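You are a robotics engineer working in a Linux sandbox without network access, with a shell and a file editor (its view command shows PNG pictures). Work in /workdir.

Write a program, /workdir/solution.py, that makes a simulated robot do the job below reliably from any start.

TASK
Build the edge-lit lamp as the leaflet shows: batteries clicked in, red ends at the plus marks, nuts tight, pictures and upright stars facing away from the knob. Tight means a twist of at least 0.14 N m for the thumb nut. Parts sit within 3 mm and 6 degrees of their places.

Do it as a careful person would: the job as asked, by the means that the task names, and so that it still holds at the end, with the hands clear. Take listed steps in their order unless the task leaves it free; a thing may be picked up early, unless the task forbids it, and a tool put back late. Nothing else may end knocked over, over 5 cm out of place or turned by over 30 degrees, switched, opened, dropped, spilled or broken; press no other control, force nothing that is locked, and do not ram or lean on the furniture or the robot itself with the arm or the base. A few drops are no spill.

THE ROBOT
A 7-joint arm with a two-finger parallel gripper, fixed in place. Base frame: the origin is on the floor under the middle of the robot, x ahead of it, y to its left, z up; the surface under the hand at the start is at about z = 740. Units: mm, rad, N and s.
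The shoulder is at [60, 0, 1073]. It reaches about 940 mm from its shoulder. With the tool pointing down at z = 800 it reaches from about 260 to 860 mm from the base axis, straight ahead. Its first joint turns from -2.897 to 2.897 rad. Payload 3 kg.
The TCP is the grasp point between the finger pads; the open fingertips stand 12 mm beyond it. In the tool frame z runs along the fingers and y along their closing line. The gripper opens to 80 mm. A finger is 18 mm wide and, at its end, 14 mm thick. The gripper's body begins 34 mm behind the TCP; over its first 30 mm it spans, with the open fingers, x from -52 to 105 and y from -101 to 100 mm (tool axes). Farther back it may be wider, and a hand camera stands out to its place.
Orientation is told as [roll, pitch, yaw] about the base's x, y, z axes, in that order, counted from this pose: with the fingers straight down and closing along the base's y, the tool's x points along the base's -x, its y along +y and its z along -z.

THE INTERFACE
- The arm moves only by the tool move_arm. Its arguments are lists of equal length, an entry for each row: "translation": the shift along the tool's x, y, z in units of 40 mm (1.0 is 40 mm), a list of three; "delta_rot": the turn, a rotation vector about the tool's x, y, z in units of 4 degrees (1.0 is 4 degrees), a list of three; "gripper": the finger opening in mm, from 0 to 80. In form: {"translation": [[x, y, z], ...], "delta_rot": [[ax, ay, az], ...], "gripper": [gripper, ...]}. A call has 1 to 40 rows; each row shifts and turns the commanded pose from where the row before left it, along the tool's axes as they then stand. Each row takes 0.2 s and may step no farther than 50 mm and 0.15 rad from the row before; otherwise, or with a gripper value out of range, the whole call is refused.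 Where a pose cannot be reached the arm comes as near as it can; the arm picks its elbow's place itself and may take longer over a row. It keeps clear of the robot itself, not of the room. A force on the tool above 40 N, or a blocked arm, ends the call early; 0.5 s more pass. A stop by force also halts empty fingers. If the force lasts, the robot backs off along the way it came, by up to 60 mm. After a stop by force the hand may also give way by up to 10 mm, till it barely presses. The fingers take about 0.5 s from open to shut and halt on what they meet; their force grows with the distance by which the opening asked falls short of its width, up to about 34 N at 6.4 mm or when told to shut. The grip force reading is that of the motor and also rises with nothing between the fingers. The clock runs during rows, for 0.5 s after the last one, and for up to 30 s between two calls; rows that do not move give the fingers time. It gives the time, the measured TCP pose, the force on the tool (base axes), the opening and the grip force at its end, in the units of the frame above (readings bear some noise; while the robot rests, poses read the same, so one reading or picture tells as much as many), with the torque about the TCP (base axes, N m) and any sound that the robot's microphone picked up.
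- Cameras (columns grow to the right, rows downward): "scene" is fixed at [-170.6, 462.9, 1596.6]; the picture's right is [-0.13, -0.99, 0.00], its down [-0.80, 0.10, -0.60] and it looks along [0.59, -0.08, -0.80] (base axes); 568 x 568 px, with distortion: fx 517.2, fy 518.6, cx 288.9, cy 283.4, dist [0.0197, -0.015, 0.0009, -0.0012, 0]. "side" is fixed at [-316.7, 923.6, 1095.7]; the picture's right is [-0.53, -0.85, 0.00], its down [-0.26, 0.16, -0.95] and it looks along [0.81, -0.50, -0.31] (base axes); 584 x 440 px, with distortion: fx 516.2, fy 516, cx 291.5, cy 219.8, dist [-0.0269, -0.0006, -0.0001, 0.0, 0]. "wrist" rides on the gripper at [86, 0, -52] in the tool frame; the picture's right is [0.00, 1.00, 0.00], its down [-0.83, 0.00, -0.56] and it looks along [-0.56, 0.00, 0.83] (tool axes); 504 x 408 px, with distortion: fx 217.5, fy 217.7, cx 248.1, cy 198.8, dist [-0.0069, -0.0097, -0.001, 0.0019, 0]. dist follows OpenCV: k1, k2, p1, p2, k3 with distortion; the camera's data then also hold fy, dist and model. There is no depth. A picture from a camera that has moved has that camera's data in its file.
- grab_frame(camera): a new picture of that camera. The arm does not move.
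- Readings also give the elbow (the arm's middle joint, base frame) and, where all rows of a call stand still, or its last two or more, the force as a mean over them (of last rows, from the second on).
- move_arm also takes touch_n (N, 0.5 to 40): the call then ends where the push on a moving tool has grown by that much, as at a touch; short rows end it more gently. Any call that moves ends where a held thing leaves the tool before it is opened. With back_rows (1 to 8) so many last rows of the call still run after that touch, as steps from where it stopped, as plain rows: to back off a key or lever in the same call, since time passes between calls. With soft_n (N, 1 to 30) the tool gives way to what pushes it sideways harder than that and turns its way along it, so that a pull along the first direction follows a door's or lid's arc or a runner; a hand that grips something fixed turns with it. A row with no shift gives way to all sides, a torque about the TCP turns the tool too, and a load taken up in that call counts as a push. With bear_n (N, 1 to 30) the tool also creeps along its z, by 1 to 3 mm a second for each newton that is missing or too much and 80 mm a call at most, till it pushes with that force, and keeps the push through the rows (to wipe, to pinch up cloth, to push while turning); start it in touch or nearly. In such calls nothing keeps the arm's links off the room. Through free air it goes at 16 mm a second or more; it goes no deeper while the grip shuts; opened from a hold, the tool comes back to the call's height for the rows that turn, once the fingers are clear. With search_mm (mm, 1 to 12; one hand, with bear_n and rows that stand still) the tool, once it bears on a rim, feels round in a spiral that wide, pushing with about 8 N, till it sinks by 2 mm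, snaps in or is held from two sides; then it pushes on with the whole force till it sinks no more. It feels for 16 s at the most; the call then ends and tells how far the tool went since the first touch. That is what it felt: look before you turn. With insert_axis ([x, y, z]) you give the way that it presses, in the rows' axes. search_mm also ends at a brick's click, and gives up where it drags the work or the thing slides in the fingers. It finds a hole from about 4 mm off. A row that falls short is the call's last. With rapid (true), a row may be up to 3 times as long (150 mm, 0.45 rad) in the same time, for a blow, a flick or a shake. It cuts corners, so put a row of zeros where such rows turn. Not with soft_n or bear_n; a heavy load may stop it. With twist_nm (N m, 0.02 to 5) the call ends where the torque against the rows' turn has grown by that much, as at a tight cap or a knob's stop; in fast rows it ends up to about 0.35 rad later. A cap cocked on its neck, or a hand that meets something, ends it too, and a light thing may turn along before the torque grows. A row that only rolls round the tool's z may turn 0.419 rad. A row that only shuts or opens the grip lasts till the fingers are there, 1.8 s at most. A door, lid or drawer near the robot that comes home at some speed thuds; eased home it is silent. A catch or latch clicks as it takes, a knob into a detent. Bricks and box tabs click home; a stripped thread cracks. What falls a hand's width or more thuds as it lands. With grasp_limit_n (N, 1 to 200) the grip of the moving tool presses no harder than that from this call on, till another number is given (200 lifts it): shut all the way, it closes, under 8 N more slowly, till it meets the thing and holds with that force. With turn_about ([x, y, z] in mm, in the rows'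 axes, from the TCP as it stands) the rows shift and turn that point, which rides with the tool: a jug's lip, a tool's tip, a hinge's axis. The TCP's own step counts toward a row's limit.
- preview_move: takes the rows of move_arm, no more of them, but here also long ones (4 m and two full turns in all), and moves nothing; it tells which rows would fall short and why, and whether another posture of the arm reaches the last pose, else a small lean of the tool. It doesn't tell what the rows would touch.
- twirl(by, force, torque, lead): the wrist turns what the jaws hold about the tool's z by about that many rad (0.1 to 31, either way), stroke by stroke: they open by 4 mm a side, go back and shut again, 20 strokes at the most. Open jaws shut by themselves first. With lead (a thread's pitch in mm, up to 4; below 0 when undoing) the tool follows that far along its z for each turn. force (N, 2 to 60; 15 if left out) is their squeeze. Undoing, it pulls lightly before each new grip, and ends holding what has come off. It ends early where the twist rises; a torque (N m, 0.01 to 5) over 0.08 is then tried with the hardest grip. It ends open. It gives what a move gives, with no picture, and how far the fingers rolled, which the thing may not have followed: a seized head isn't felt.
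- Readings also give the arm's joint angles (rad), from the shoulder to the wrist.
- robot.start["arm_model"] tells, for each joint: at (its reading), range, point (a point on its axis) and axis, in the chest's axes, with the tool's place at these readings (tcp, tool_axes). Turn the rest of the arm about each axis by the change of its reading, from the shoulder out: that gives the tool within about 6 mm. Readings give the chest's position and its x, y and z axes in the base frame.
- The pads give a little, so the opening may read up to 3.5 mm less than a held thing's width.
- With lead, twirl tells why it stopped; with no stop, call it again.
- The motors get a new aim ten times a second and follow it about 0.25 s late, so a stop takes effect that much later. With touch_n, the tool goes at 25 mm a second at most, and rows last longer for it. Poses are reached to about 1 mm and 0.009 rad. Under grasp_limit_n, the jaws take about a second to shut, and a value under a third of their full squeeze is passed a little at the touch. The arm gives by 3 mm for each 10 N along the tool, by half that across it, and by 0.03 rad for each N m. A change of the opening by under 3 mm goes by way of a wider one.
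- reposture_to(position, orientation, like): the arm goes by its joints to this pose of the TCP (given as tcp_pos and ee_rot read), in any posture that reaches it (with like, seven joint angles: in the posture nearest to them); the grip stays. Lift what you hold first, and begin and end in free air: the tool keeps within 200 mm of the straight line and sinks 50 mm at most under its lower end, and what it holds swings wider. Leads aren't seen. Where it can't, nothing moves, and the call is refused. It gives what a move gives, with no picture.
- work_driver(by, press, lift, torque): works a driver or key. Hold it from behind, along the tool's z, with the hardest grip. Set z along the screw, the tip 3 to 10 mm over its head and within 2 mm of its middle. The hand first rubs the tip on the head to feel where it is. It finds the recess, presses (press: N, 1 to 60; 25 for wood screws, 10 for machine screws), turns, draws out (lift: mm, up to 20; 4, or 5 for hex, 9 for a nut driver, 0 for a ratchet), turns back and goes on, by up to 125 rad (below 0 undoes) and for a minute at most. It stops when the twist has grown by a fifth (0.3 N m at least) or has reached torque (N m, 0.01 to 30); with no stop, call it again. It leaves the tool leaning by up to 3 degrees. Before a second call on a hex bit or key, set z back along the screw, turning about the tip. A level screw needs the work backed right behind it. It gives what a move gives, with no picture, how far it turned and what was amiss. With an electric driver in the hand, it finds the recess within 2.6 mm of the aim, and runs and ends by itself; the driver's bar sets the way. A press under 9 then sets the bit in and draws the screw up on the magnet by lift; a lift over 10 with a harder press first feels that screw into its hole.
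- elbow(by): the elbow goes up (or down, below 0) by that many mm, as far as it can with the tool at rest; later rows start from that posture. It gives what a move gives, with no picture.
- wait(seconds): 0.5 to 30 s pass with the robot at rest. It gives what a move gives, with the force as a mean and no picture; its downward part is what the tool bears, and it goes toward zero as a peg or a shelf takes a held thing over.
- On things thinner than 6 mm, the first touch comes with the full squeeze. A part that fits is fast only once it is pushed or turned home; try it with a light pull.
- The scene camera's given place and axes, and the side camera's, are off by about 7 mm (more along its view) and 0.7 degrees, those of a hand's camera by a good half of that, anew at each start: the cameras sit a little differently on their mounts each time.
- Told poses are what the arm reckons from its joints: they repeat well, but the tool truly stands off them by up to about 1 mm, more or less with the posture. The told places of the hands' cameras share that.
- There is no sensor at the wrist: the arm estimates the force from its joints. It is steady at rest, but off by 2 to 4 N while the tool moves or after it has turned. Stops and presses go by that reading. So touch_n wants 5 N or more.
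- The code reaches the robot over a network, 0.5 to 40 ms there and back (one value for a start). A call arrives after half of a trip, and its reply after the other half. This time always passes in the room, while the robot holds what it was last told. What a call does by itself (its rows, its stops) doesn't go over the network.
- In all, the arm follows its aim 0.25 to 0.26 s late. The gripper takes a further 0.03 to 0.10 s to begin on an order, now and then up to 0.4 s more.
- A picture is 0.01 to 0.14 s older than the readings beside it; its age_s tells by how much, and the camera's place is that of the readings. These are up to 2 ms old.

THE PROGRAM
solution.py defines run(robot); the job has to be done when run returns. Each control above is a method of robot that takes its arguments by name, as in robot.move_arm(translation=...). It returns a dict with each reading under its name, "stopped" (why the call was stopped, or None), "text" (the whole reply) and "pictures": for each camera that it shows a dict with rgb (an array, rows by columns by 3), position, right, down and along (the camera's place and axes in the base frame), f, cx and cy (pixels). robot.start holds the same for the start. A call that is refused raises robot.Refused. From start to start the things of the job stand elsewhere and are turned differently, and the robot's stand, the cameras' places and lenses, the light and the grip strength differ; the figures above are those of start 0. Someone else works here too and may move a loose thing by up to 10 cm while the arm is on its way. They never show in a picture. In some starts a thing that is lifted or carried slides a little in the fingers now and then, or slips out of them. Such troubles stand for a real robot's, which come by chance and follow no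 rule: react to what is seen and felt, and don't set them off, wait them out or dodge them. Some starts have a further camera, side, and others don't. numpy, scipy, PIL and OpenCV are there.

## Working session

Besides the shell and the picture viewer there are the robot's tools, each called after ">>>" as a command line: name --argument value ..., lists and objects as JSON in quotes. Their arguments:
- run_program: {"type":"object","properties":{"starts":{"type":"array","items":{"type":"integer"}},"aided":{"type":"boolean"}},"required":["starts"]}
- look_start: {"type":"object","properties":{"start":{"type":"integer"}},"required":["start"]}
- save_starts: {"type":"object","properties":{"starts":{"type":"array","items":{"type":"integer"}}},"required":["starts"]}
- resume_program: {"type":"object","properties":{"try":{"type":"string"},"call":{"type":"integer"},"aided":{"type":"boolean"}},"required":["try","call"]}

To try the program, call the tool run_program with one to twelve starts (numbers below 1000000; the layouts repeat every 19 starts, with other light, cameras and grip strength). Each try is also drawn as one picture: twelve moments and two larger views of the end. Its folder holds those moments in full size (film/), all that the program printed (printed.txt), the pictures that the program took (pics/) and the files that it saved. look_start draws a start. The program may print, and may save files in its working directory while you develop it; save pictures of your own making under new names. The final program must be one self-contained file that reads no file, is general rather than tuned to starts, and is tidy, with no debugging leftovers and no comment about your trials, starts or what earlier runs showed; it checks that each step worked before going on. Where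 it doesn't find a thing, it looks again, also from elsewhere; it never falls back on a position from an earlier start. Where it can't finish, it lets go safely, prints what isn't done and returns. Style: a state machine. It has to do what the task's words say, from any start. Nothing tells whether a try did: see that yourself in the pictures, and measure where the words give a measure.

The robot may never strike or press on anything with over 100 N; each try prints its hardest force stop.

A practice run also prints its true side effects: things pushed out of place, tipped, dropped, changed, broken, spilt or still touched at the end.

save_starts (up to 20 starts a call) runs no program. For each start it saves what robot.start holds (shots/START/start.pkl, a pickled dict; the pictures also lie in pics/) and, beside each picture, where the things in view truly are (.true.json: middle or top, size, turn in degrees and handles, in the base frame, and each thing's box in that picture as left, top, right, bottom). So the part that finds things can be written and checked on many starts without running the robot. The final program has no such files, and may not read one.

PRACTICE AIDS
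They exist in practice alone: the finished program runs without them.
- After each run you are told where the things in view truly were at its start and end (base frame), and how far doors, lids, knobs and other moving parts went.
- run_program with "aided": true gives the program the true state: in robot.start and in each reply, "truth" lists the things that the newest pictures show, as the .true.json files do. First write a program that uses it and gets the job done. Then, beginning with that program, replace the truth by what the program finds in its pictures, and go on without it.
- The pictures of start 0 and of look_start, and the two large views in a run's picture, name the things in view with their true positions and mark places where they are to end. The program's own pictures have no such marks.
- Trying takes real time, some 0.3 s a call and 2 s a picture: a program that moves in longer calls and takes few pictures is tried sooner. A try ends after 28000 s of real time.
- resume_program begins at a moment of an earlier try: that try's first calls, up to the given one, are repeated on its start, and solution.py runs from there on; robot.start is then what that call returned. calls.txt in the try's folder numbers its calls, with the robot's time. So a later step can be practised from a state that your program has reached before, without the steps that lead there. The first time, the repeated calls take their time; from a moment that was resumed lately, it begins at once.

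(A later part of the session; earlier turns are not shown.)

```bash
cd /workdir; cat src/f_finder.py src/g_kinds.py src/h_bench.py
```

```text
# ---------------------------------------------------------------------------- finding and measuring

RESTING = np.array([10, 10, 0.7, 0.004, 0.004, 0.15])


def ring(x, y, z, radius, count=8):
    angles = np.arange(count) * 2 * math.pi / count
    return np.c_[x + radius * np.cos(angles), y + radius * np.sin(angles), np.full(count, z)]


def frame(x, y, z):
    """Points along the four sides of a rectangle."""
    steps = np.array([-0.7, 0, 0.7])
    return np.vstack([lattice((-x, x), steps * y, z), lattice(steps * x, (-y, y), z)])


class Look:
    """How a thing looks from afar: groups of points with the shade that each group should show."""

    def __init__(self, marks, yaws, step=3.0):
        self.marks, self.yaws, self.step = marks, np.asarray(yaws, float), step

    def matches(self, view, height, within, most):
        """The best few level poses at a height, each with a score up to 1."""
        shade, (anchor, *_) = self.marks[0]
        rows, columns = np.nonzero((view.likeness(shade) > 0.5) & view.clear)
        seeds = view.ground(np.c_[columns, rows], height + anchor[2])
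        seeds = np.unique(np.round(seeds[within(seeds), :2] / self.step), axis=0) * self.step
        seeds = seeds[::len(seeds) // 4000 + 1]
        yaws = np.tile(self.yaws, len(seeds))
        spots = np.repeat(in_plan(seeds), len(self.yaws)) - np.exp(1j * yaws) * complex(*anchor[:2])
        scores = np.ones(len(spots))
        for shade, points in self.marks:
            plan = spots[:, None] + np.exp(1j * yaws)[:, None] * in_plan(points)
            heights = np.broadcast_to(height + points[:, 2], plan.shape)
            share = view.probe(shade, np.stack([plan.real, plan.imag, heights], -1)).mean(1)
            keep = share > 0.45
            spots, yaws, scores = spots[keep], yaws[keep], (scores * share ** (1 / len(self.marks)))[keep]
        found = []
        while len(spots) and len(found) < most:
            best = scores.argmax()
            near = np.abs(spots - spots[best]) < 16
            alike = near & (scores > scores[best] - 0.02) & (np.abs(wrap(yaws - yaws[best])) < 0.6)
            spot, yaw = spots[alike].mean(), yaws[best] + wrap(yaws[alike] - yaws[best]).mean()
            found.append((scores[best], flat(spot.real, spot.imag, height, yaw)))
            spots, yaws, scores = spots[~near], yaws[~near], scores[~near]
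        return found


def turns(count, whole=2 * math.pi):
    return np.arange(count) * whole / count


def bar_look(tone):
    return Look([(tone, lattice((-55, 55), (-5, 5), 16)), (tone, lattice(np.arange(-44, 45, 11), (-5, 5), 16)),
                 ("not " + tone, lattice((-69, 69), 0, 12)), ("not " + tone, lattice((-40, 0, 40), (-20, 20), 8)),
                 ("pale", lattice((-70, -35, 0, 35, 70), (-28, 28), 0))],
                turns(48, math.pi))


def rack_look():
    def slot(name, xs, zs):
        return lattice(xs, RACK_SLOTS[name], zs)

    return Look([
        ("pink", slot("pink pane", (24, 0, 45), (88, 78))), ("green", slot("green pane", range(-50, 51, 20), (40, 50))),
        ("blue", slot("blue pane", range(-45, 31, 15), (118, 136))),
        ("not green", slot("green pane", (-66, 66), (40, 52))), ("not blue", slot("blue pane", (-66, 66), (105, 115))),
        ("not blue", slot("blue pane", (-30, 0), 162)),
        ("print", np.vstack([slot("left panel", (-62, 0, 62), 26), slot("right panel", (-62, 0, 62), 26),
                             slot("long panel", (-88, 0, 88), 26)])),
    ], turns(90), 4.0)


BASE_LOOK = Look([(tone + " dot", lattice((-74, 74), ROWS[tone], 0)) for tone in ("pink", "green", "blue")]
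                 + [("black", lattice((-96, 96), (-74, 74), (15, 30))),
                    ("pale", np.vstack([lattice((-74, 74), (-26, 2), 0), lattice((-92, 92), (-30, 10), 0)]))], turns(120))
DECK_LOOK = Look([("black", np.vstack([(*KNOB, 26), ring(*KNOB, 26, 9, 3)])), ("wood", lattice((-45, 45), 52, 5)),
                  ("wood", frame(106, 81, 5)), ("not wood", frame(122, 97, 5)),
                  ("black", lattice((-45, 0, 45), list(ROWS.values()), 5))], turns(90))
BATTERY_LOOK = Look([("red", lattice((17, 20), 0, 2)), ("navy", lattice((-20, -12, -4, 5), 0, 2)),
                     ("not navy", np.vstack([lattice((-12, 0), (-14, 14), 0), (-33, 0, 0)])),
                     ("not red", np.vstack([lattice(18, (-14, 14), 0), (32, 0, 0), (0, 0, 2)]))], turns(36), 2.0)
NUT_LOOK = Look([("brass", np.vstack([(0, 0, 12), ring(0, 0, 12, 7)])), ("not brass", ring(0, 0, 9, 19))], [0], 2.0)
MAT_LOOK = Look([("grey", np.vstack([(0, 0, 3), frame(26, 37, 3)])), ("pale", frame(39, 50, 0))], turns(36, math.pi))


def measure(body, views, others, sigma=RESTING, reaches=(6, 3, 2), pivot=None):
    """Fits a body's pose to the edges in the views; sigma holds about the pivot, by default the body's origin.

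    Gives the pose, the share of the outline that was seen where it belongs, and the fit's uncertainty.
    A seventh unknown takes up the blur that makes a whole outline look fatter or thinner.
    """
    pivot = body.pose if pivot is None else pivot
    rest, change = inv(pivot) @ body.pose, np.zeros(7)
    cameras = [inv(view.pose) @ pivot for view in views]
    for reach in reaches:
        edges = [Edges(view, body.at(pivot @ nudge(change[:6]) @ rest), others, reach) for view in views]
        if sum(len(found.points) for found in edges) < 8:
            return body.pose, 0.0, sigma

        def misfit(seven):
            pose = nudge(seven[:6]) @ rest
            return np.concatenate([found.misfit(camera @ pose) for found, camera in zip(edges, cameras)]) + seven[6]

        change, doubt = least_squares(misfit, np.r_[sigma, 0.15], change)
    share = (np.abs(misfit(change)) < 0.8).sum() / sum(found.expected for found in edges)
    return pivot @ nudge(change[:6]) @ rest, share, doubt[:6]


def track(body, view, others, sigma=RESTING):
    """Measures a body that may have shifted by some mm since it was last seen; gives its pose and share."""
    best = measure(body, [view], others, sigma)
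    for x, y, yaw in ((0, 0, 0), (0, 4, 0), (0, -4, 0), (4, 0, 0), (-4, 0, 0), (0, 0, 0.04), (0, 0, -0.04)):
        if best[1] > 0.8:
            break
        again = measure(body.at(body.pose @ flat(x, y, 0, yaw)), [view], others, sigma, (12, 6, 3, 2))
        best = again if again[1] > best[1] + 0.05 else best
    return best[:2]


# ---------------------------------------------------------------------------- grips and steps

HALF_TURN = turn(z=math.pi)
SIDES = (0.0, math.pi)
SKEWS = (0.0, 0.3, -0.3, 0.6, -0.6)


class Grip:
    """The tool's pose on a part as it holds, and as it picks; only a direct grip can fit the part."""

    def __init__(self, cost, width, hold, skew=0.0, direct=True):
        self.cost, self.width, self.hold, self.direct = cost, width, hold, direct
        self.pick = shift(*hold[:3, 3]) @ turn(z=skew) @ shift(*-hold[:3, 3]) @ hold
        self.span = width / math.cos(skew) + 19 * abs(math.tan(skew))


def reaching_down(x, y, tips, yaw, lean):
    """A tool pose whose lowest fingertip corner is at a height."""
    return hand_at((x, y, tips + FINGERTIP * math.cos(lean) + 9.5 * abs(math.sin(lean))), yaw, lean)


def bar_grips():
    return [Grip(abs(x) / 60 + 2 * abs(lean) + 8 * abs(skew), 14, reaching_down(x, 0, 4 + 3 * (abs(x) > 30), yaw, lean), skew)
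            for x, yaw, lean, skew in product((0, -14, 14, -28, 28, -48, 48), SIDES, (0, 0.2, -0.2, -0.4, -0.62), SKEWS)]


def battery_grips():
    """A battery is held only with the pads well down its sides. Gripped askew, it turns into line."""
    grips = []
    for x, yaw, lean, skew in product((0, -6, 6, -16, 16), SIDES, (0, 0.2, -0.2, -0.4, -0.6), SKEWS):
        hold = reaching_down(x, 0, -7.3, yaw, lean)
        grips.append(Grip(abs(x) / 10 + 2 * abs(lean) + 3 * abs(skew), 14, hold, skew, direct=abs(x) < 10))
    return grips + [Grip(1 + abs(lean), 48, reaching_down(0, 0, -6, yaw + math.pi / 2, lean), direct=False)
                    for yaw, lean in product(SIDES, (0, -0.2, -0.4, -0.55, -0.68))]


def panel_grips(length):
    grips = []
    for x, yaw, lean in product(np.linspace(-1, 1, 9) * (length / 2 - 20), SIDES, (0, 0.15, 0.3, 0.45, -0.2, -0.4)):
        pose = reaching_down(x, 0, 21 - 6 * abs(lean), yaw, lean)
        end = apply(inv(pose), lattice(math.copysign(length / 2, pose[0, 0]), 0, (0, 33)))
        seen = apply(inv(MOUNT), end)
        hidden = (np.abs(seen[:, 1]) > 0.8 * seen[:, 2]).any()
        grips.append(Grip(abs(x) / 80 + abs(lean) + 2 * hidden, 4, pose))
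    return grips


def pane_grips(tone):
    corners = np.array(PANE_TOPS[tone], float)
    spots = np.vstack([corners, (corners[1:] + corners[:-1]) / 2])
    spots += 10 * unit((0, corners[:, 1].mean() - 40) - spots)
    return [Grip(abs(x) / 60 + abs(lean), 4, hand_at((x, 0, z), yaw, lean))
            for (x, z), yaw, lean in product(spots, SIDES, (0, 0.3, 0.55, 0.75, -0.3, -0.55, -0.75, -0.95, -1.15))]


def deck_grips():
    return [Grip(2 * abs(lean) + 1 - math.cos(yaw + math.pi / 2), 28, reaching_down(*KNOB, DECK_THICKNESS + 2, yaw, lean))
            for yaw, lean in product(turns(24), (0, -0.2, -0.35, -0.5, -0.65))]


def nut_grips():
    return [Grip(3 * abs(lean), 21, reaching_down(0, 0, 3, yaw, lean), direct=lean == 0)
            for yaw, lean in product(turns(12), (0, -0.25, -0.45, -0.65))]


def post_grips():
    return [Grip(2 * abs(lean), 20, reaching_down(math.copysign(100, x), math.copysign(75, y), 13, yaw, lean))
            for (x, y), yaw, lean in product(STUDS, turns(4), (0, -0.25))]


def pushes(y, tips, gap, leans):
    """Places for the fingers side by side across a thing's y, leaning along it."""
    return [Grip(abs(lean - leans[0]), gap, reaching_down(0, y, tips, side * math.pi / 2, side * lean))
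            for side, lean in product((1, -1), leans)]


BEHIND_GREEN_PANE = [grip for y, tips in product((62, 67), (48, 58)) for grip in pushes(y, tips, 30, (0.2, 0.35, 0.5))]
BEFORE_RACK_STEP = pushes(6, 15, 50, (0.0, 0.15, 0.3))
BEYOND_DECK_SLOT = pushes(ROWS["green"] + 3, DECK_THICKNESS - 3, 0, (0.65,))[1:]


class Kind(Body):
    """A kind of part. It lies with its origin at rest above the table, and goes in by depth, one of its ends first."""

    def __init__(self, name, solids, grips, depth, flips, ends=(), look=None, rest=0.0, count=1):
        super().__init__(name, solids)
        self.grips, self.depth, self.flips = sorted(grips, key=lambda grip: grip.cost), depth, flips
        self.ends, self.look, self.rest, self.count = ends, look, rest, count


def make_kinds():
    def ends(length):
        return lattice(span(0, length / 2), 0, 0)

    one_way, either_way = [np.eye(4)], [np.eye(4), HALF_TURN]
    kinds = [
        Kind("battery", battery_solids(), battery_grips(), 8, one_way, (), BATTERY_LOOK, 7.0, len(CLIPS)),
        Kind("deck", deck_solids(), deck_grips(), STUD_TOP - POST_HEIGHT, one_way, np.c_[STUDS, np.zeros(4)],
             DECK_LOOK, BATTEN_HEIGHT),
        Kind("nut", nut_solids(), nut_grips(), STUD_TOP - DECK_TOP, [turn(z=a) for a in turns(8)], (), NUT_LOOK,
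             count=len(STUDS)),
    ]
    for tone in ROWS:
        kinds.append(Kind(f"{tone} bar", bar_solids(tone), bar_grips(), 5.8, either_way, ends(120), bar_look(tone)))
        kinds.append(Kind(f"{tone} pane", pane_solids(tone), pane_grips(tone), DECK_TOP - GROOVE_FLOOR, one_way, ends(116)))
    for name, (length, tone) in PANELS.items():
        kinds.append(Kind(name, panel_solids(length, tone), panel_grips(length), POST_HEIGHT,
                          one_way if name == "star panel" else either_way, ends(length)))
    return {kind.name: kind for kind in kinds}


# The leaflet's steps: a kind of part and its pose in the lamp. The middle bar goes first to leave the fingers room.
STEPS = (
    [(f"{tone} bar", shift(y=ROWS[tone])) for tone in ("pink", "blue", "green")]
    + [("battery", shift(x, CLIP_ROW, CLIP_HEIGHT)) for x in CLIPS]
    + [("long panel", shift(y=77)), ("left panel", flat(-102, 0, 0, math.pi / 2)),
       ("right panel", flat(102, 0, 0, math.pi / 2)), ("star panel", shift(y=-77)), ("deck", shift(z=POST_HEIGHT))]
    + [("nut", shift(x, y, DECK_TOP)) for x, y in STUDS]
    + [(f"{tone} pane", shift(0, ROWS[tone], GROOVE_FLOOR)) for tone in ("blue", "pink", "green")]
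)


# ---------------------------------------------------------------------------- the bench

# The leaflet leans back from beyond this distance from the shoulder.
BACK_LIMIT, BACK_SLOPE = 865.0, 0.5
FARTHEST_PART = 930.0


class Bench:
    """What is known about the things on the table."""

    def __init__(self, chain):
        self.chain, self.kinds = chain, make_kinds()
        self.table = 740.0
        self.base, self.rack = Kind("base", base_solids(), post_grips(), 0, ()), Body("rack", rack_solids())
        self.mat = Body("mat", mat_solids())
        self.battens = Body("battens", [box((-80, 80), (-96, 96), (-BATTEN_HEIGHT, 0), "unknown")])
        self.loose, self.fitted = [self.kinds[name].at(None) for name in RACK_SLOTS], {}

    def bodies(self, *without):
        everything = [self.base, self.rack, self.mat, self.battens, *self.loose, *self.fitted.values()]
        return [body for body in everything if body.pose is not None and not any(body is other for other in without)]

    def cloud(self, *without):
        return np.vstack([np.zeros((0, 3))] + [apply(body.pose, body.points) for body in self.bodies(*without)])

    def named(self, name):
        return [part for part in self.loose if part.name == name]

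    def racked(self):
        return [part for part in self.loose if part.name in RACK_SLOTS]

    def missing(self, name):
        fitted = sum(part.name == name for part in self.fitted.values())
        return self.kinds[name].count - fitted - len(self.named(name))

    def lamp(self):
        """What shows of the lamp from above: its deck once that is on, and its base until then."""
        return next((part for part in self.fitted.values() if part.name == "deck"), self.base)

    def move_lamp(self, pose):
        """Shifts and turns the whole lamp so that what shows of it comes to a pose."""
        shown = self.lamp().pose
        change = flat(*pose[:2, 3], shown[2, 3], yaw_of(pose)) @ inv(shown)
        for body in (self.base, *self.fitted.values()):
            body.pose = change @ body.pose

    def move_rack(self, pose):
        self.rack.pose = pose
        for part in self.racked():
            part.pose = pose @ shift(y=RACK_SLOTS[part.name])

    def filled_rack(self):
        """The rack and what stands in it, as one body."""
        solids = [solid.placed(shift(y=RACK_SLOTS[part.name])) for part in self.racked() for solid in part.solids]
        return Body("rack", self.rack.solids + solids, self.rack.pose)

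    def search(self, body, look, height, views, most=1, near=None, least=0.6):
        """Poses at which the views show a body, the surest first."""
        def within(points):
            return (self.chain.distance(points) < FARTHEST_PART if near is None
                    else norm(points[:, :2] - near[:2], axis=1) < 130 + np.abs(body.corners).max())

        found, poses = [], []
        others = [other for other in self.bodies(*self.racked() * (body.name == "rack")) if other.name != body.name]
        for view in views:
            for score, pose in look.matches(view, height, within, most + 1):
                pose, share, doubt = measure(body.at(pose), [view], others)
                if share > least:
                    found.append((score * share - 0.1 * norm(doubt[:2]), pose))
        for _, pose in sorted(found, key=lambda match: -match[0]):
            if all(norm((pose - other)[:2, 3]) > 16 for other in poses):
                poses.append(pose)
        return poses[:most]

    def find_parts(self, views, only_missing=False):
        """Renews the list of loose parts as far as the views show the table."""
        for kind in self.kinds.values():
            wanted = self.missing(kind.name) + len(self.named(kind.name))
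            if kind.look is None or wanted <= 0 or only_missing and not self.missing(kind.name):
                continue
            fitted = [part.pose for part in self.fitted.values() if part.name == kind.name]
            poses = [pose for pose in self.search(kind, kind.look, self.table + kind.rest, views, kind.count + 1)
                     if all(norm((pose - other)[:2, 3]) > 35 for other in fitted)]
            unseen = [part.pose for part in self.named(kind.name)
                      if not any(view.shows(view.project(apply(part.pose, part.corners))).all() for view in views)
                      and all(norm((part.pose - pose)[:2, 3]) > 16 for pose in poses)]
            self.loose = [part for part in self.loose if part.name != kind.name]
            self.loose += [kind.at(pose) for pose in (poses + unseen)[:wanted]]
            if kind.name == "deck" and poses and self.battens.pose is None:
                self.battens.pose = poses[0]

    def overreach(self, points):
        """How far the points stand out into where the leaflet may be."""
        return (self.chain.distance(points) - BACK_SLOPE * (points[:, 2] - self.table)).max() - BACK_LIMIT

    def hand_points(self, tool, gap, held=None):
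        points = [apply(tool, fingers(round(gap)).corners), apply(tool, PALM.corners)]
        return np.vstack(points + ([apply(tool @ held.pose, held.corners)] if held else []))

    def room(self, tool, gap, cloud):
        """The clearance of the fingers, and that of the rest of the hand."""
        return (fingers(round(gap)).at(tool).distance(cloud),
                min(PALM.at(tool).distance(cloud), apply(tool, PALM.corners)[:, 2].min() - self.table))

    def arm_room(self, joints, cloud):
        tool, points, _ = self.chain.forward(joints)
        hub = apply(tool, (0, 0, -self.chain.wrist_back))
        centres = [points[5], (points[5] + hub) / 2, *(points[5] + (points[3] - points[5]) * k for k in (0.2, 0.4))]
        tall = cloud[cloud[:, 2] > min(centre[2] for centre in centres) - 65 - FAR]
        return min(norm(tall - centre, axis=1).min(initial=65 + FAR) for centre in centres) - 65
```

```bash
cd /workdir; cat src/i_worker.py src/j_planner.py
```

```text
# ---------------------------------------------------------------------------- moving and looking

TRAVEL_HEIGHTS = (62, 80, 105, 135, 175, 215)
SAFE_DESCENT = 55.0


class Worker:
    """The arm at the bench: it travels clear of what is known, and looks."""

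    def __init__(self, robot):
        self.arm = Arm(robot)
        self.chain = self.arm.chain
        self.bench = Bench(self.chain)
        self.mount = MOUNT
        self.held, self.held_gap = None, 0.0

    def picture(self):
        return View(self.arm.picture("wrist"), self.arm.pose[:3, 3], self.arm.gap, self.mount)

    def go(self, *goals, **options):
        self.arm.move(*goals, **options)
        self._check()

    def _check(self):
        if self.held and self.arm.gap < self.held_gap - 2.5:
            name, self.held = self.held.name, None
            raise Setback(f"the {name} slipped out of the fingers")
        if self.arm.stopped:
            raise Setback(f"a move was {self.arm.stopped}")

    def _aloft(self, pose, height):
        """The way from a pose up to a height, and in from the leaflet."""
        bench, gap = self.bench, self.arm.opening
        high = raised(pose, max(0.0, bench.table + height - bench.hand_points(pose, gap, self.held)[:, 2].min()))
        back = max(0.0, bench.overreach(bench.hand_points(high, gap, self.held)))
        bearing = self.chain.bearing(high[:3, 3])
        return [high, shift(-back * math.cos(bearing), -back * math.sin(bearing)) @ high]

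    def _way_room(self, start, end, cloud):
        room = FAR
        for joints in np.linspace(start, end, 3 + int(np.abs(end - start).max() / 0.07)):
            tool = self.chain.forward(joints)[0]
            points = self.bench.hand_points(tool, self.arm.opening, self.held)
            room = min(room, *self.bench.room(tool, self.arm.opening, cloud), self.bench.arm_room(joints, cloud),
                       25 - self.bench.overreach(points), points[:, 2].min() - self.bench.table - 35,
                       self.held.at(tool @ self.held.pose).distance(cloud) if self.held else FAR)
        return room

    def travel(self, goal):
        """Goes up as far as needed, across by the joints, and down to a pose."""
        cloud, ways = self.bench.cloud(), []
        for height in TRAVEL_HEIGHTS:
            out, back = self._aloft(self.arm.aim, height), self._aloft(goal, height)
            start, end = self.chain.solve(out[1]), self.chain.solve(back[1])
            if end is not None:
                room = self._way_room(self.arm.joints if start is None else start, end, cloud)
                ways.append((min(room, 14), -height, out, back, end))
                if room >= 14:
                    break
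        if not ways:
            raise Setback("a place is out of reach")
        _, _, out, back, end = max(ways, key=lambda way: way[:2])
        out = [pose for pose, before in zip(out, [self.arm.aim, *out]) if norm((pose - before)[:3, 3]) > 2]
        if out:
            self.go(*out)
        self.arm.swing(back[1], end)
        self._check()
        if norm((back[0] - back[1])[:3, 3]) > 2:
            self.go(back[0], speed=80)
        self.go(goal, rest=1, speed=SAFE_DESCENT)

    def view_of(self, point, side=0.0, distance=260.0):
        """A picture of a point from well above it, from the robot's side or another."""
        for yaw, lean in product(self.chain.bearing(point) + side + np.array([0, 0.5, -0.5]), (-0.3, -0.1, 0.1, 0.3)):
            tool = hand_at((0, 0, 0), yaw, lean)
            tool[:3, 3] = point - apply(tool @ MOUNT, (0, -0.2 * distance, distance))
            tool = raised(tool, max(0.0, self.bench.table + 175 - tool[2, 3]))
            if self.chain.stretch(tool) < FULL_STRETCH - 10 and self.chain.solve(tool) is not None:
                self.travel(tool)
                return self.picture()
        raise Setback("there is no place to look from")

    def sweep(self, bearings, distance):
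        """Pictures of the table from high above."""
        views, self.arm.opening = [], 0.0
        for bearing in sorted(bearings, reverse=self.chain.bearing(self.arm.pose[:3, 3]) > np.mean(bearings)):
            self.travel(hand_at(self.chain.around(bearing, distance, self.bench.table + 320), bearing, -0.22))
            views.append(self.picture())
        return views

    def _outline_of_base(self, view):
        """The base's edges in one view, wherever in it the base shows."""
        base = self.bench.base
        for pose in self.bench.search(base, BASE_LOOK, base.pose[2, 3], [view], near=base.pose[:3, 3]):
            pose, share, _ = measure(base.at(pose), [view], [], np.array([5, 5, 5, 0.01, 0.01, 0.02]), (3, 2))
            if share > 0.75:
                return Edges(view, base.at(pose), [], 2)
        raise Setback("the base was not seen from above")

    def _fit_mount(self, outlines, height_doubt):
        base = self.bench.base

        def misfit(twelve):
            mount, pose = MOUNT @ nudge(twelve[:6]), base.pose @ nudge(twelve[6:])
            return np.concatenate([edges.misfit(inv(edges.view.tool @ mount) @ pose) for edges in outlines])

        sigma = np.array([4, 4, 4, 0.007, 0.007, 0.007, 10, 10, height_doubt, 0.002, 0.002, 0.1])
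        change, _ = least_squares(misfit, sigma, rounds=10)
        if np.percentile(np.abs(misfit(change)), 80) > 1.0:
            raise Setback("the base did not show alike from all sides")
        self.mount, base.pose = MOUNT @ nudge(change[:6]), base.pose @ nudge(change[6:])

    def calibrate(self):
        """Finds the camera's true place on the tool by turning over the base, and the table's height by touch."""
        bench, arm, outlines = self.bench, self.arm, []
        middle = bench.base.pose[:3, 3]
        bearing = self.chain.bearing(middle)
        above = self.chain.around(bearing, min(730.0, self.chain.distance(middle)), bench.table + 125)
        for yaw in (-0.5, 0.0, 0.5, 1.0):
            self.travel(hand_at(above, bearing + yaw * math.pi))
            outlines.append(self._outline_of_base(self.picture()))
        self._fit_mount(outlines, 15.0)
        spot = min(apply(bench.base.pose, lattice((-15, 15), (-50, 10), FINGERTIP)), key=self.chain.distance)
        arm.opening = 0.0
        self.go(hand_at(spot + 30 * UP, bearing + math.pi), hand_at(spot + 9 * UP, bearing + math.pi), rest=2, speed=SAFE_DESCENT)
        if arm.feel(-18 * UP):
            raise Setback("the base plate was not felt")
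        bench.base.pose[2, 3] = arm.pose[2, 3] - FINGERTIP - 0.2
        bench.table = bench.base.pose[2, 3] - PLATE_HEIGHT
        self.go(raised(arm.aim, 10))
        self._fit_mount(outlines, 0.1)


# ---------------------------------------------------------------------------- choosing grips

HOVER = 45.0


class Plan:
    """A part, the grip to take it with, and the pose that it is to get."""

    def __init__(self, part, grip, opening, goal, cost):
        self.part, self.grip, self.opening, self.goal, self.cost = part, grip, opening, goal, cost


def strain(bench, tool, gap, cloud, least, leeway=35.0):
    """How awkward it is to come straight down to a tool pose; infinite where that can't be done."""
    chain, poses = bench.chain, [raised(tool, height) for height in (0, 12, 28, HOVER)]
    slack = FULL_STRETCH - max(map(chain.stretch, poses))
    if slack < 0 or bench.overreach(bench.hand_points(tool, gap)) > leeway:
        return math.inf
    near = cloud[norm(cloud - tool[:3, 3], axis=1) < 330]
    finger_room, palm_room = np.min([bench.room(pose, gap, near) for pose in poses], 0)
    joints = chain.solve(tool) if finger_room > least and palm_room > 2 else None
    arm_room = -1 if joints is None else bench.arm_room(joints, cloud)
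    if arm_room < 0:
        return math.inf
    return sum(2 * max(0.0, 1 - room / ample) ** 2
               for room, ample in ((finger_room, 3), (palm_room, 12), (arm_room, 20), (slack, 12)))


def pick_strain(bench, part, grip, cloud):
    """The strain of a pick, and the opening to come down with."""
    tool, points = part.pose @ grip.pick, apply(part.pose, part.points)
    if PALM.at(tool).distance(points) < 4:
        return math.inf, None
    for spare, extra in ((14, 0.0), (9, 0.3), (5, 1.0)):
        cost = strain(bench, tool, grip.span + spare, cloud, 0.8, max(35.0, bench.overreach(points)))
        if cost < math.inf:
            return cost + extra, grip.span + spare
    return math.inf, None


def best_plan(bench, parts, goals, direct=True):
    """The easiest way to bring one of the parts to one of the goals, or None."""
    best = None
    for part in parts:
        cloud = bench.cloud(part, *[bench.battens] * (part.name == "deck"))
        for grip in part.grips:
            if best and grip.cost >= best.cost - 0.1:
                break
            cost, opening = pick_strain(bench, part, grip, cloud) if grip.direct or not direct else (math.inf, None)
            for goal in goals:
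                if grip.cost + cost < (best.cost - 0.1 if best else math.inf):
                    total = grip.cost + cost + strain(bench, goal @ grip.hold, grip.width, cloud, -1.5)
                    if total < (best.cost if best else math.inf):
                        best = Plan(part, grip, opening, goal, total)
    return best


def best_push(bench, body, grips):
    """The easiest of the places from which the fingers can push a body."""
    cloud = bench.cloud(body, bench.battens) if body.name == "deck" else bench.cloud()
    costs = [grip.cost + strain(bench, body.pose @ grip.hold, grip.width, cloud, 1.5) for grip in grips]
    if min(costs) == math.inf:
        raise Setback(f"the {body.name} can't be reached")
    return grips[np.argmin(costs)]


# ---------------------------------------------------------------------------- choosing places

CELL = 5.0
STUD_REACH = 788.0
TWIRL_RADIUS, TWIRL_HEIGHT = 120.0, 95.0


class Floor:
    """A plan of the table, with the cells that show something other than the table or a known thing."""

    def __init__(self, bench, views):
        self.bench = bench
        self.corner = in_plan(bench.base.pose[:3, 3]) - (700 + 700j)
        steps = np.arange(0, 1400, CELL)
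        self.spots = self.corner + steps + 1j * steps[:, None]
        points = np.stack([self.spots.real, self.spots.imag, np.full(self.spots.shape, bench.table)], -1)
        bare = np.max([view.probe("table", points, unseen=0.0) for view in views], 0) > 0.5
        self.strange = np.zeros(bare.shape, np.uint8)
        strange = ~bare & (self.clearance(bench.bodies()) > 25)
        self.strange = cv2.morphologyEx(strange.astype(np.uint8), cv2.MORPH_OPEN, np.ones((2, 2), np.uint8))

    def _cells(self, spots):
        cells = (spots - self.corner) / CELL
        return np.clip(np.rint(np.stack([cells.real, cells.imag], -1)), 0, len(self.spots) - 1).astype(np.int32)

    def clearance(self, bodies):
        """Each cell's distance from the bodies and from anything strange."""
        taken = self.strange.copy()
        for body in bodies:
            cv2.fillConvexPoly(taken, cv2.convexHull(self._cells(in_plan(apply(body.pose, body.corners)))), 1)
        return CELL * cv2.distanceTransform(1 - taken, cv2.DIST_L2, 5)

    def read(self, plan, spots):
        cells = self._cells(spots)
        return plan[cells[..., 1], cells[..., 0]]

    def margins(self, spots, yaws):
        """For places of the base: by how much the hand can reach all studs and twirl there clear of the panes."""
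        bench = self.bench
        studs = spots[:, None] + np.exp(1j * yaws)[:, None] * in_plan(STUDS)
        cloud = bench.cloud()
        tall = in_plan(cloud[cloud[:, 2] > bench.table + TWIRL_HEIGHT])
        room = np.full(studs.shape, np.inf)
        for spot in np.unique(np.round(tall / 4)) * 4:
            room = np.minimum(room, np.abs(studs - spot))
        return np.minimum(STUD_REACH - np.abs(studs - in_plan(bench.chain.shoulder)), room - TWIRL_RADIUS).min(1)

    def base_is_placed(self):
        pose = self.bench.base.pose
        return self.margins(in_plan([pose[:3, 3]]), np.array([yaw_of(pose)]))[0] >= 0

    def base_way(self):
        """Poses along which the base can slide to a good place, and the loose parts that are in its way."""
        bench, start = self.bench, self.bench.base.pose
        moves = lattice(np.arange(-240, 241, 10), np.arange(-240, 241, 10), np.arange(-0.8, 0.81, 0.1))
        origin, heading = in_plan(start[:3, 3]), yaw_of(start)
        margins = self.margins(origin + in_plan(moves), heading + moves[:, 2])
        moves, margins = moves[margins > 7], margins[margins > 7]
        shares = np.linspace(0, 1, 7)
        spots = origin + in_plan(moves)[:, None] * shares
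        headings = np.exp(1j * (heading + moves[:, 2:] * shares))
        small = [part for part in bench.loose if part.look and part.name != "deck"]
        outline = in_plan(np.vstack([lattice((-110, 110), np.linspace(-85, 85, 10), 0),
                                     lattice(np.linspace(-110, 110, 12), (-85, 85), 0)]))
        rooms = self.read(self.clearance(bench.bodies(bench.base, *small)),
                          spots[..., None] + headings[..., None] * outline).min(2)
        blocks = np.zeros((len(small), len(moves)), bool)
        for row, part in zip(blocks, small):
            local = (in_plan(apply(part.pose, part.points[::12])) - spots[..., None]) / headings[..., None]
            apart = np.maximum(np.abs(local.real) - 110, np.abs(local.imag) - 85).min(2)
            row[:] = (apart[:, 1:].min(1) < np.minimum(8, apart[:, 0])) | (apart[:, -1] < 22)
        costs = (np.abs(in_plan(moves)) / 100 + 1.5 * np.abs(moves[:, 2]) + blocks.sum(0) - np.minimum(margins, 25) / 40
                 - np.minimum(rooms[:, -1], 25) / 20 + np.where(rooms.min(1) < np.minimum(10, rooms[:, 0]), np.inf, 0))
        if not np.isfinite(costs).any():
            raise Setback("there is no place within reach for the base")
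        best = costs.argmin()
        way = [flat(spot.real, spot.imag, start[2, 3], np.angle(way)) for spot, way in zip(spots[best], headings[best])]
        return way, [part for part, row in zip(small, blocks) if row[best]]

    def parking(self, part, shunned=()):
        """Poses for a part on bare table within easy reach, clear of the base at the shunned poses too."""
        bench = self.bench
        plan = self.clearance(bench.bodies(part) + [bench.base.at(pose) for pose in shunned])
        tall = self.clearance([bench.base.at(pose) for pose in (bench.base.pose, *shunned)] + [bench.rack])
        distances = np.abs(self.spots - in_plan(bench.chain.shoulder))
        spots = self.spots[(distances > 400) & (distances < 740) & (plan > 20)]
        ease = (np.minimum(self.read(tall, spots), 70) / 4 - np.abs(spots - in_plan(bench.base.pose[:3, 3])) / 60)
        poses = []
        for yaw in turns(4, math.pi):
            outline = spots[:, None] + np.exp(1j * yaw) * in_plan(part.points[::12])
            room = self.read(plan, outline).min(1, initial=np.inf)
            if len(spots) and room.max() > 15:
                spot = spots[np.argmax(np.minimum(room, 35) + ease - 100 * (room <= 15))]
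                poses += [flat(spot.real, spot.imag, bench.table + part.rest, yaw + side) for side in SIDES]
        return poses
```

```bash
cd /workdir; cat src/k_handler.py src/l_job.py
```

```text
# ---------------------------------------------------------------------------- handling parts

STANDING = np.array([5, 5, 0.3, 0.001, 0.001, 0.04])
FIRMLY_HELD = np.array([2.0, 0.25, 0.6, 0.004, 0.01, 0.004])
SLID = np.array([6.0, 0.25, 6.0, 0.004, 0.2, 0.004])
SEATED = np.array([0.6, 0.6, 4.0, 0.01, 0.04, 0.005])
THREAD_LENGTH, THREAD_PITCH, NUT_TORQUE = 4.7, 0.8, 0.22


class Handler(Worker):
    """Takes parts up and puts them into their places."""

    def sight(self, body, view):
        """Renews a body's pose, or that of what it stands in; false if the view doesn't show it there."""
        bench = self.bench
        if body is bench.rack or body.name in RACK_SLOTS:
            pose, share = track(bench.filled_rack(), view, bench.bodies(bench.rack, *bench.racked()), STANDING)
            note(' rack', six(bench.rack.pose, pose), round(share, 2))
            if share > 0.6:
                bench.move_rack(flat(*pose[:2, 3], bench.table + RACK_FLOOR, yaw_of(pose)))
        elif body is bench.base:
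            held = [self.held.at(view.tool @ self.held.pose)] if self.held else []
            pose, share = track(bench.lamp(), view, bench.bodies(bench.lamp()) + held, STANDING)
            note(' lamp', six(bench.lamp().pose, pose), round(share, 2))
            if share > 0.6:
                bench.move_lamp(pose)
        else:
            pose, share = track(body, view, bench.bodies(body))
            note(' part', six(body.pose, pose), round(share, 2))
            if share > 0.6:
                body.pose = flat(*pose[:3, 3], yaw_of(body.pose if body.name == "nut" else pose))
        return share > 0.6

    def look_at_lamp(self):
        """Finds the lamp anew from above, and gives the picture."""
        bench = self.bench
        for side, distance in ((0.0, 230.0), (0.9, 300.0), (-0.9, 300.0)):
            lamp = bench.lamp()
            view = self.view_of(lamp.pose[:3, 3] + 30 * UP, side, distance)
            if self.sight(bench.base, view):
                return view
            look = BASE_LOOK if lamp is bench.base else DECK_LOOK
            for pose in bench.search(lamp, look, lamp.pose[2, 3], [view], near=lamp.pose[:3, 3]):
                bench.move_lamp(pose)
                return view
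        raise Setback("the lamp was not found")

    def look_at_rack(self):
        bench = self.bench
        view = self.view_of(bench.rack.pose[:3, 3] + 50 * UP, distance=300.0)
        if not self.sight(bench.rack, view):
            raise Setback("the rack is not where it was")

    def sight_held(self, view):
        """Measures how the part sits in the fingers; it may have slid."""
        held, others = self.held.at(view.tool @ self.held.pose), self.bench.bodies()
        pose, share, _ = measure(held, [view], others, FIRMLY_HELD, (6, 3, 2), view.tool)
        note(' held', six(view.tool, pose @ inv(self.held.pose)), round(share, 2))
        if share < 0.85:
            slid, slid_share, _ = measure(held, [view], others, SLID, (16, 10, 6, 3, 2), view.tool)
            note(' slid', six(view.tool, slid @ inv(self.held.pose)), round(slid_share, 2))
            pose = slid if slid_share > max(0.6, share + 0.2) else pose
        self.held.pose = inv(view.tool) @ pose

    def come_down(self, body, grip, opening):
        """Brings the open fingers down to their place at a body, after a close look; gives that place."""
        arm, tool = self.arm, body.pose @ grip.pick
        tops = [apply(part.pose, part.corners)[:, 2].max() for part in self.bench.racked()
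                if body is self.bench.rack or body.name in RACK_SLOTS]
        hover = raised(tool, max(HOVER, max(tops, default=0) + 20 - tool[2, 3]))
        self.travel(hover)
        if not self.sight(body, self.picture()):
            raise Setback(f"the {body.name} is not where it was")
        tool, arm.opening = body.pose @ grip.pick, opening
        self.go(raised(tool, hover[2, 3] - tool[2, 3]), raised(tool, 22), speed=SAFE_DESCENT, rest=1)
        if not arm.feel(-22 * UP, speed=18) and arm.pose[2, 3] > tool[2, 3] + 4:
            arm.feel((tool[2, 3] - arm.aim[2, 3]) * UP)
            if arm.pose[2, 3] > tool[2, 3] + 4:
                raise Setback(f"the fingers met something on the way down to the {body.name}")
        return tool

    def grasp(self, plan):
        tool = self.come_down(plan.part, plan.grip, plan.opening)
        self.arm.grip(0)
        if not max(1.5, plan.grip.width - 4) < self.arm.gap < plan.grip.width + 1.5:
            raise Setback(f"the {plan.part.name} was not gripped")
        return tool

    def take(self, plan):
        arm, tool = self.arm, self.grasp(plan)
        self.held = plan.part.at(shift(*offset(arm.pose, tool)[:3] * [1, 0, 1]) @ inv(plan.grip.hold))
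        self.held_gap = arm.gap
        self.bench.loose.remove(plan.part)
        self.go(raised(arm.aim, 35), speed=40)

    def slide_base(self, plan, way):
        self.grasp(plan)
        hold = inv(self.bench.base.pose) @ self.arm.aim
        self.go(*[pose @ hold for pose in way[1:]], speed=30, rest=1)
        self.bench.move_lamp(way[-1])
        self.let_go()

    def push(self, body, grips, distance):
        """Pushes a body along its own y with the sides of the fingers."""
        grip = best_push(self.bench, body, grips)
        self.come_down(body, grip, grip.width)
        way = body.pose[:3, 1] * np.sign(distance)
        if body is self.bench.rack:
            self.arm.feel(way * self._free_way(body, way), speed=25, touch_n=15)
        self.go(shift(*way * abs(distance)) @ self.arm.aim, speed=25, rest=1)
        self.go(shift(*3 * UP - 3 * way) @ self.arm.aim, raised(self.arm.aim, 40), speed=50)
        return shift(*way * abs(distance)) @ body.pose

    def _free_way(self, body, way):
        """How far the fingers can go before they meet the rack or what stands in it."""
        rack, hand = self.bench.filled_rack(), apply(self.arm.pose, fingers(round(self.arm.gap)).points)
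        return next((step for step in range(1, 25) if rack.distance(hand + step * way) < 0.5), 25)

    def _tool_for(self, seat):
        return self.bench.base.pose @ seat @ inv(self.held.pose)

    def align(self, seat):
        """Brings the held part over its seat in the lamp, by what the camera shows of both."""
        height = self.held.depth + 9
        self.travel(raised(self._tool_for(seat), height))
        for _ in range(3):
            view = self.picture()
            if not self.sight(self.bench.base, view):
                raise Setback("the lamp is not where it was")
            self.sight_held(view)
            hover = raised(self._tool_for(seat), height)
            if norm(offset(self.arm.aim, hover) * [1, 1, 1, 100, 100, 100]) < 2.5:
                return
            self.go(hover, rest=1, speed=50)

    def _roomy_side(self, seat):
        """A small shift that keeps the fingers off a close neighbour on the way down."""
        tool, cloud = self._tool_for(seat), self.bench.cloud()
        sides = [side * tool[:3, 1] for side in (0, -0.9, 0.9)]
        return max(sides, key=lambda side: min(2.5, self.bench.room(shift(*side) @ tool, self.arm.gap, cloud)[0]))

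    def _end_first(self, seat):
        """Tool poses that sway the held part's far end into its opening, and then its near end."""
        part, tool = self.held, inv(self.held.pose)
        lead = max(part.ends, key=lambda end: norm(end - tool[:3, 3]))
        along, length = unit(lead), 2 * norm(lead)
        across, swing = np.cross(UP, along), 1.6 + 0.008 * tool[2, 3]
        slide = 0.0 if part.name == "deck" else 1 + 0.005 * tool[2, 3]

        def pose(height, tilt, inward, aside=0.0, veer=0.0):
            spot = lead + (part.depth + height) * UP - inward * slide * along + aside * across
            return (self.bench.base.pose @ seat @ shift(*spot) @ turn(*(tilt * across + veer * UP) / length)
                    @ shift(*-lead) @ tool)

        sway, side = swing * np.array([1, 1, 0, -1, -1, 0] * 4), shift(*self._roomy_side(seat))
        return ([side @ pose(height, 5, 2) for height in (8, 8, 6, 4, 2.5, 2.5)]
                + [pose(height, 5, 2, aside=aside) for height, aside in zip(np.linspace(2.5, -3.5, len(sway)), sway)]
                + [pose(-3.5, 5, -0.8)] * 2
                + [pose(-3.5, tilt, -0.8, veer=veer) for tilt, veer in zip(np.linspace(5, 0, len(sway)), sway)]
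                + [pose(-3.5, 0, 0)] * 2)

    def _circling(self, seat):
        """Tool poses that circle the held nut down onto its stud."""
        tool, heights = self._tool_for(seat), self.held.depth + np.linspace(2, -2.5, 24)
        return [shift(1.3 * math.cos(k), 1.3 * math.sin(k), height) @ tool for k, height in enumerate(heights)] + [
            raised(tool, heights[-1])]

    def lower(self, seat):
        """Lowers the held part into its seat; false if it stopped short or didn't click."""
        arm, tool, name = self.arm, self._tool_for(seat), self.held.name
        if name == "battery":
            self.go(raised(tool, self.held.depth + 5), speed=40, rest=1)
            arm.feel(-(self.held.depth + 9) * UP, touch_n=24)
            note(' short', round(arm.pose[2, 3] - tool[2, 3], 1), arm.heard)
            return "snap" in arm.heard
        self.go(*(self._circling(seat) if name == "nut" else self._end_first(seat)), speed=40)
        note(' entered', six(arm.aim, arm.pose))
        bottom = tool[2, 3] + (THREAD_LENGTH if name == "nut" else 0)
        for _ in range(2):
            arm.feel((bottom - 2.5 - arm.aim[2, 3]) * UP)
            note(' short', round(arm.pose[2, 3] - bottom, 1))
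            if arm.pose[2, 3] < bottom + 1.8:
                return True
        return False

    def tighten(self):
        """Turns the nut between the fingers until its twist holds; false if it never does."""
        self.held = None
        for _ in range(4):
            self.arm.twirl(by=31, force=15, torque=NUT_TORQUE, lead=THREAD_PITCH)
            if self.arm.stopped:
                return True
        return False

    def put_down(self, goal):
        """Sets the held part on the table."""
        part = self.held
        self.travel(raised(goal @ inv(part.pose), 16))
        self.arm.feel(-19 * UP, speed=12, touch_n=6)
        self.let_go()
        self.bench.loose.append(part.at(goal))

    def let_go(self):
        arm, cloud = self.arm, self.bench.cloud(self.bench.base if self.held is None else None)
        self.held = None
        arm.grip(next((arm.gap + spare for spare in (12, 8, 5)
                       if self.bench.room(arm.pose, arm.gap + spare, cloud)[0] > 1), arm.gap + 3.2))
        self.go(raised(arm.aim, 30), speed=50)

    def shows_seated(self, part, view):
        pose, share, _ = measure(part, [view], self.bench.bodies(part), SEATED, (4, 2))
        note(' SEATED', part.name, six(part.pose, pose), round(share, 2))
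        return share > 0.45 and abs(pose[2, 3] - part.pose[2, 3]) < 4.5


# ---------------------------------------------------------------------------- the job

# Rounds of pictures: the distance from the shoulder, and bearings from where the fixed camera looks.
SURVEY_ROUNDS = ((600, (-0.33, 0.1, 0.53)), (470, (-0.35, 0.0, 0.35, 0.7)), (730, (-0.25, 0.0, 0.3, 0.7)))
MOST_SETBACKS = 7
PANE_REACH = 770.0


class State(Enum):
    SURVEY = auto()
    CHOOSE = auto()
    PLACE_BASE = auto()
    PULL_RACK = auto()
    PULL_DECK = auto()
    PICK = auto()
    PARK = auto()
    FIT = auto()
    TIGHTEN = auto()
    VERIFY = auto()
    RECOVER = auto()
    RETURN_RACK = auto()
    FINISH = auto()
    GIVE_UP = auto()


class Job:
    """The state machine. Each state is a method that does its work and names the next state."""

    def __init__(self, robot):
        self.hand, self.refused = Handler(robot), robot.Refused
        self.bench, self.floor = self.hand.bench, None
        self.plan, self.seat, self.rack_home = None, None, None
        self.setbacks = 0

    @property
    def step(self):
        """The first of the leaflet's steps that isn't done, or None."""
        return next((step for step in range(len(STEPS)) if step not in self.bench.fitted), None)

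    def run(self, state=State.SURVEY):
        while state:
            try:
                note('STATE', state.name); state is State.CHOOSE and dump(self)
                state = getattr(self, state.name.lower())()
            except (Setback, self.refused) as trouble:
                print(f"{state.name}: {trouble}"); note('SETBACK', trouble)
                self.setbacks += 1
                if state is State.GIVE_UP:
                    return
                state = State.RECOVER if self.setbacks <= MOST_SETBACKS else State.GIVE_UP

    def survey(self):
        hand, bench, views = self.hand, self.bench, []
        scene = View(hand.arm.picture("scene"))
        middle = hand.chain.bearing(scene.ground(scene.centre, bench.table)[0])
        for distance, bearings in SURVEY_ROUNDS:
            first = not views
            views += hand.sweep(middle + np.array(bearings), distance)
            if self.floor is None and not self._find_stations(views):
                continue
            bench.find_parts(views, only_missing=not first)
            self.floor = Floor(bench, views)
            note('found', [(p.name, p.pose[:3, 3].round().tolist()) for p in bench.loose], bench.table, six(MOUNT, hand.mount))
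            if not any(bench.missing(name) for name in bench.kinds):
                break
        if self.floor is None or self.step is not None and not bench.named(STEPS[self.step][0]):
            raise Setback("not everything was found")
        return State.CHOOSE

    def _find_stations(self, views):
        """Finds the base, the rack and the mat, and calibrates the camera on the base."""
        hand, bench = self.hand, self.bench
        bases = bench.search(bench.base, BASE_LOOK, bench.table + PLATE_HEIGHT, views)
        racks = bench.search(bench.filled_rack(), rack_look(), bench.table + RACK_FLOOR, views)
        if not (bases and racks):
            return False
        bench.base.pose = bases[0]
        bench.move_rack(racks[0])
        hand.calibrate()
        for view in views:
            view.pose = view.tool @ hand.mount
        racks = bench.search(bench.filled_rack(), rack_look(), bench.table + RACK_FLOOR, views) or racks
        bench.move_rack(racks[0])
        self.rack_home = racks[0]
        bench.mat.pose = next(iter(bench.search(bench.mat, MAT_LOOK, bench.table, views, least=0.66)), None)
        return True

    def choose(self):
        bench = self.bench
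        if self.step is None:
            return State.RETURN_RACK
        name, seat = STEPS[self.step]
        parts = bench.named(name)
        if not parts:
            return State.SURVEY
        if not bench.fitted and not self.floor.base_is_placed():
            return State.PLACE_BASE
        self.plan = best_plan(bench, parts, [bench.base.pose @ seat @ flip for flip in parts[0].flips])
        if self.plan:
            self.seat = inv(bench.base.pose) @ self.plan.goal
            return State.PICK
        if name in RACK_SLOTS:
            return State.PULL_RACK
        return State.PULL_DECK if name == "deck" else self._fetch(parts)

    def _fetch(self, parts, shunned=()):
        """Plans to put one of the parts where it is out of the way and easy to take."""
        plans = [best_plan(self.bench, [part], self.floor.parking(part, shunned), direct=False) for part in parts]
        self.plan, self.seat = min(filter(None, plans), key=lambda plan: plan.cost, default=None), None
        if self.plan is None:
            raise Setback(f"the {parts[0].name} can't be reached")
        return State.PICK

    def place_base(self):
        way, blocking = self.floor.base_way()
        note(' base way', six(way[0], way[-1]), [p.name for p in blocking])
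        if blocking:
            return self._fetch(blocking, way)
        plan = best_plan(self.bench, [self.bench.base], way[-1:])
        if plan is None:
            raise Setback("no post of the base can be reached")
        self.hand.slide_base(plan, way)
        self.hand.look_at_lamp()
        if not self.floor.base_is_placed():
            raise Setback("the base did not follow the hand")
        return State.CHOOSE

    def pull_rack(self):
        bench = self.bench
        plane = RACK_SLOTS["blue pane"] - apply(inv(bench.rack.pose), self.hand.chain.shoulder)[1]
        distance = max(25.0, plane - PANE_REACH)
        if distance + norm((bench.rack.pose - self.rack_home)[:2, 3]) > 150 or not bench.named("green pane"):
            raise Setback(f"the {STEPS[self.step][0]} can't be reached")
        bench.move_rack(self.hand.push(bench.rack, BEHIND_GREEN_PANE, -distance))
        self.hand.look_at_rack()
        return State.CHOOSE

    def pull_deck(self):
        deck = self.bench.named("deck")[0]
        if norm((deck.pose - self.bench.battens.pose)[:2, 3]) > 40:
            raise Setback("the deck can't be reached")
        deck.pose = self.hand.push(deck, BEYOND_DECK_SLOT, -35)
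        self.bench.find_parts([self.hand.view_of(deck.pose[:3, 3], distance=320.0)])
        note(' deck at', six(self.bench.battens.pose, self.bench.named("deck")[0].pose))
        return State.CHOOSE

    def pick(self):
        g = self.plan.grip; note('STEP', self.step, self.plan.part.name, 'PARK' * (self.seat is None), 'cost', round(self.plan.cost, 1), 'grip', g.hold[:3, 3].round(), g.hold[:3, 2], round(g.hold[0, 0], 1), 'skew', round(offset(g.hold, g.pick)[5], 1))
        self.hand.take(self.plan)
        return State.PARK if self.seat is None else State.FIT

    def park(self):
        self.hand.put_down(self.plan.goal)
        return State.CHOOSE

    def fit(self):
        self.hand.align(self.seat)
        if not self.hand.lower(self.seat):
            raise Setback(f"the {self.plan.part.name} did not go in")
        return State.TIGHTEN if self.plan.part.name == "nut" else State.VERIFY

    def tighten(self):
        if not self.hand.tighten():
            raise Setback("the nut did not get tight")
        return State.VERIFY

    def verify(self):
        bench, step = self.bench, self.step
        self.hand.let_go()
        part = bench.fitted[step] = self.plan.part.at(bench.base.pose @ self.seat)
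        if not self.hand.shows_seated(part, self.hand.look_at_lamp()):
            del bench.fitted[step]
            raise Setback(f"the {part.name} does not sit in its place")
        self.setbacks = 0
        return State.CHOOSE

    def recover(self):
        hand, bench = self.hand, self.bench
        if hand.held:
            hand.go(raised(hand.arm.aim, hand.held.depth + 10), speed=40)
            if self.seat is None:
                return State.PARK
            return State.FIT
        hand.let_go()
        if self.floor is None or self.plan is None:
            return State.SURVEY
        bench.find_parts([hand.view_of(self.plan.part.pose[:3, 3], distance=300.0)])
        return State.CHOOSE

    def return_rack(self):
        bench = self.bench
        distance = -apply(inv(self.rack_home), bench.rack.pose[:3, 3])[1]
        if distance > 20:
            bench.move_rack(self.hand.push(bench.rack, BEFORE_RACK_STEP, distance))
            self.hand.look_at_rack()
        return State.FINISH

    def finish(self):
        self.hand.look_at_lamp()
        print("The lamp is built.")

    def give_up(self):
        print("Not done:", ", ".join(name for step, (name, _) in enumerate(STEPS) if step not in self.bench.fitted))
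        if self.hand.held:
            self.hand.put_down(self.floor.parking(self.hand.held)[0])
        self.hand.go(raised(self.hand.arm.aim, 60), speed=60)


def run(robot):
    Job(robot).run()
```

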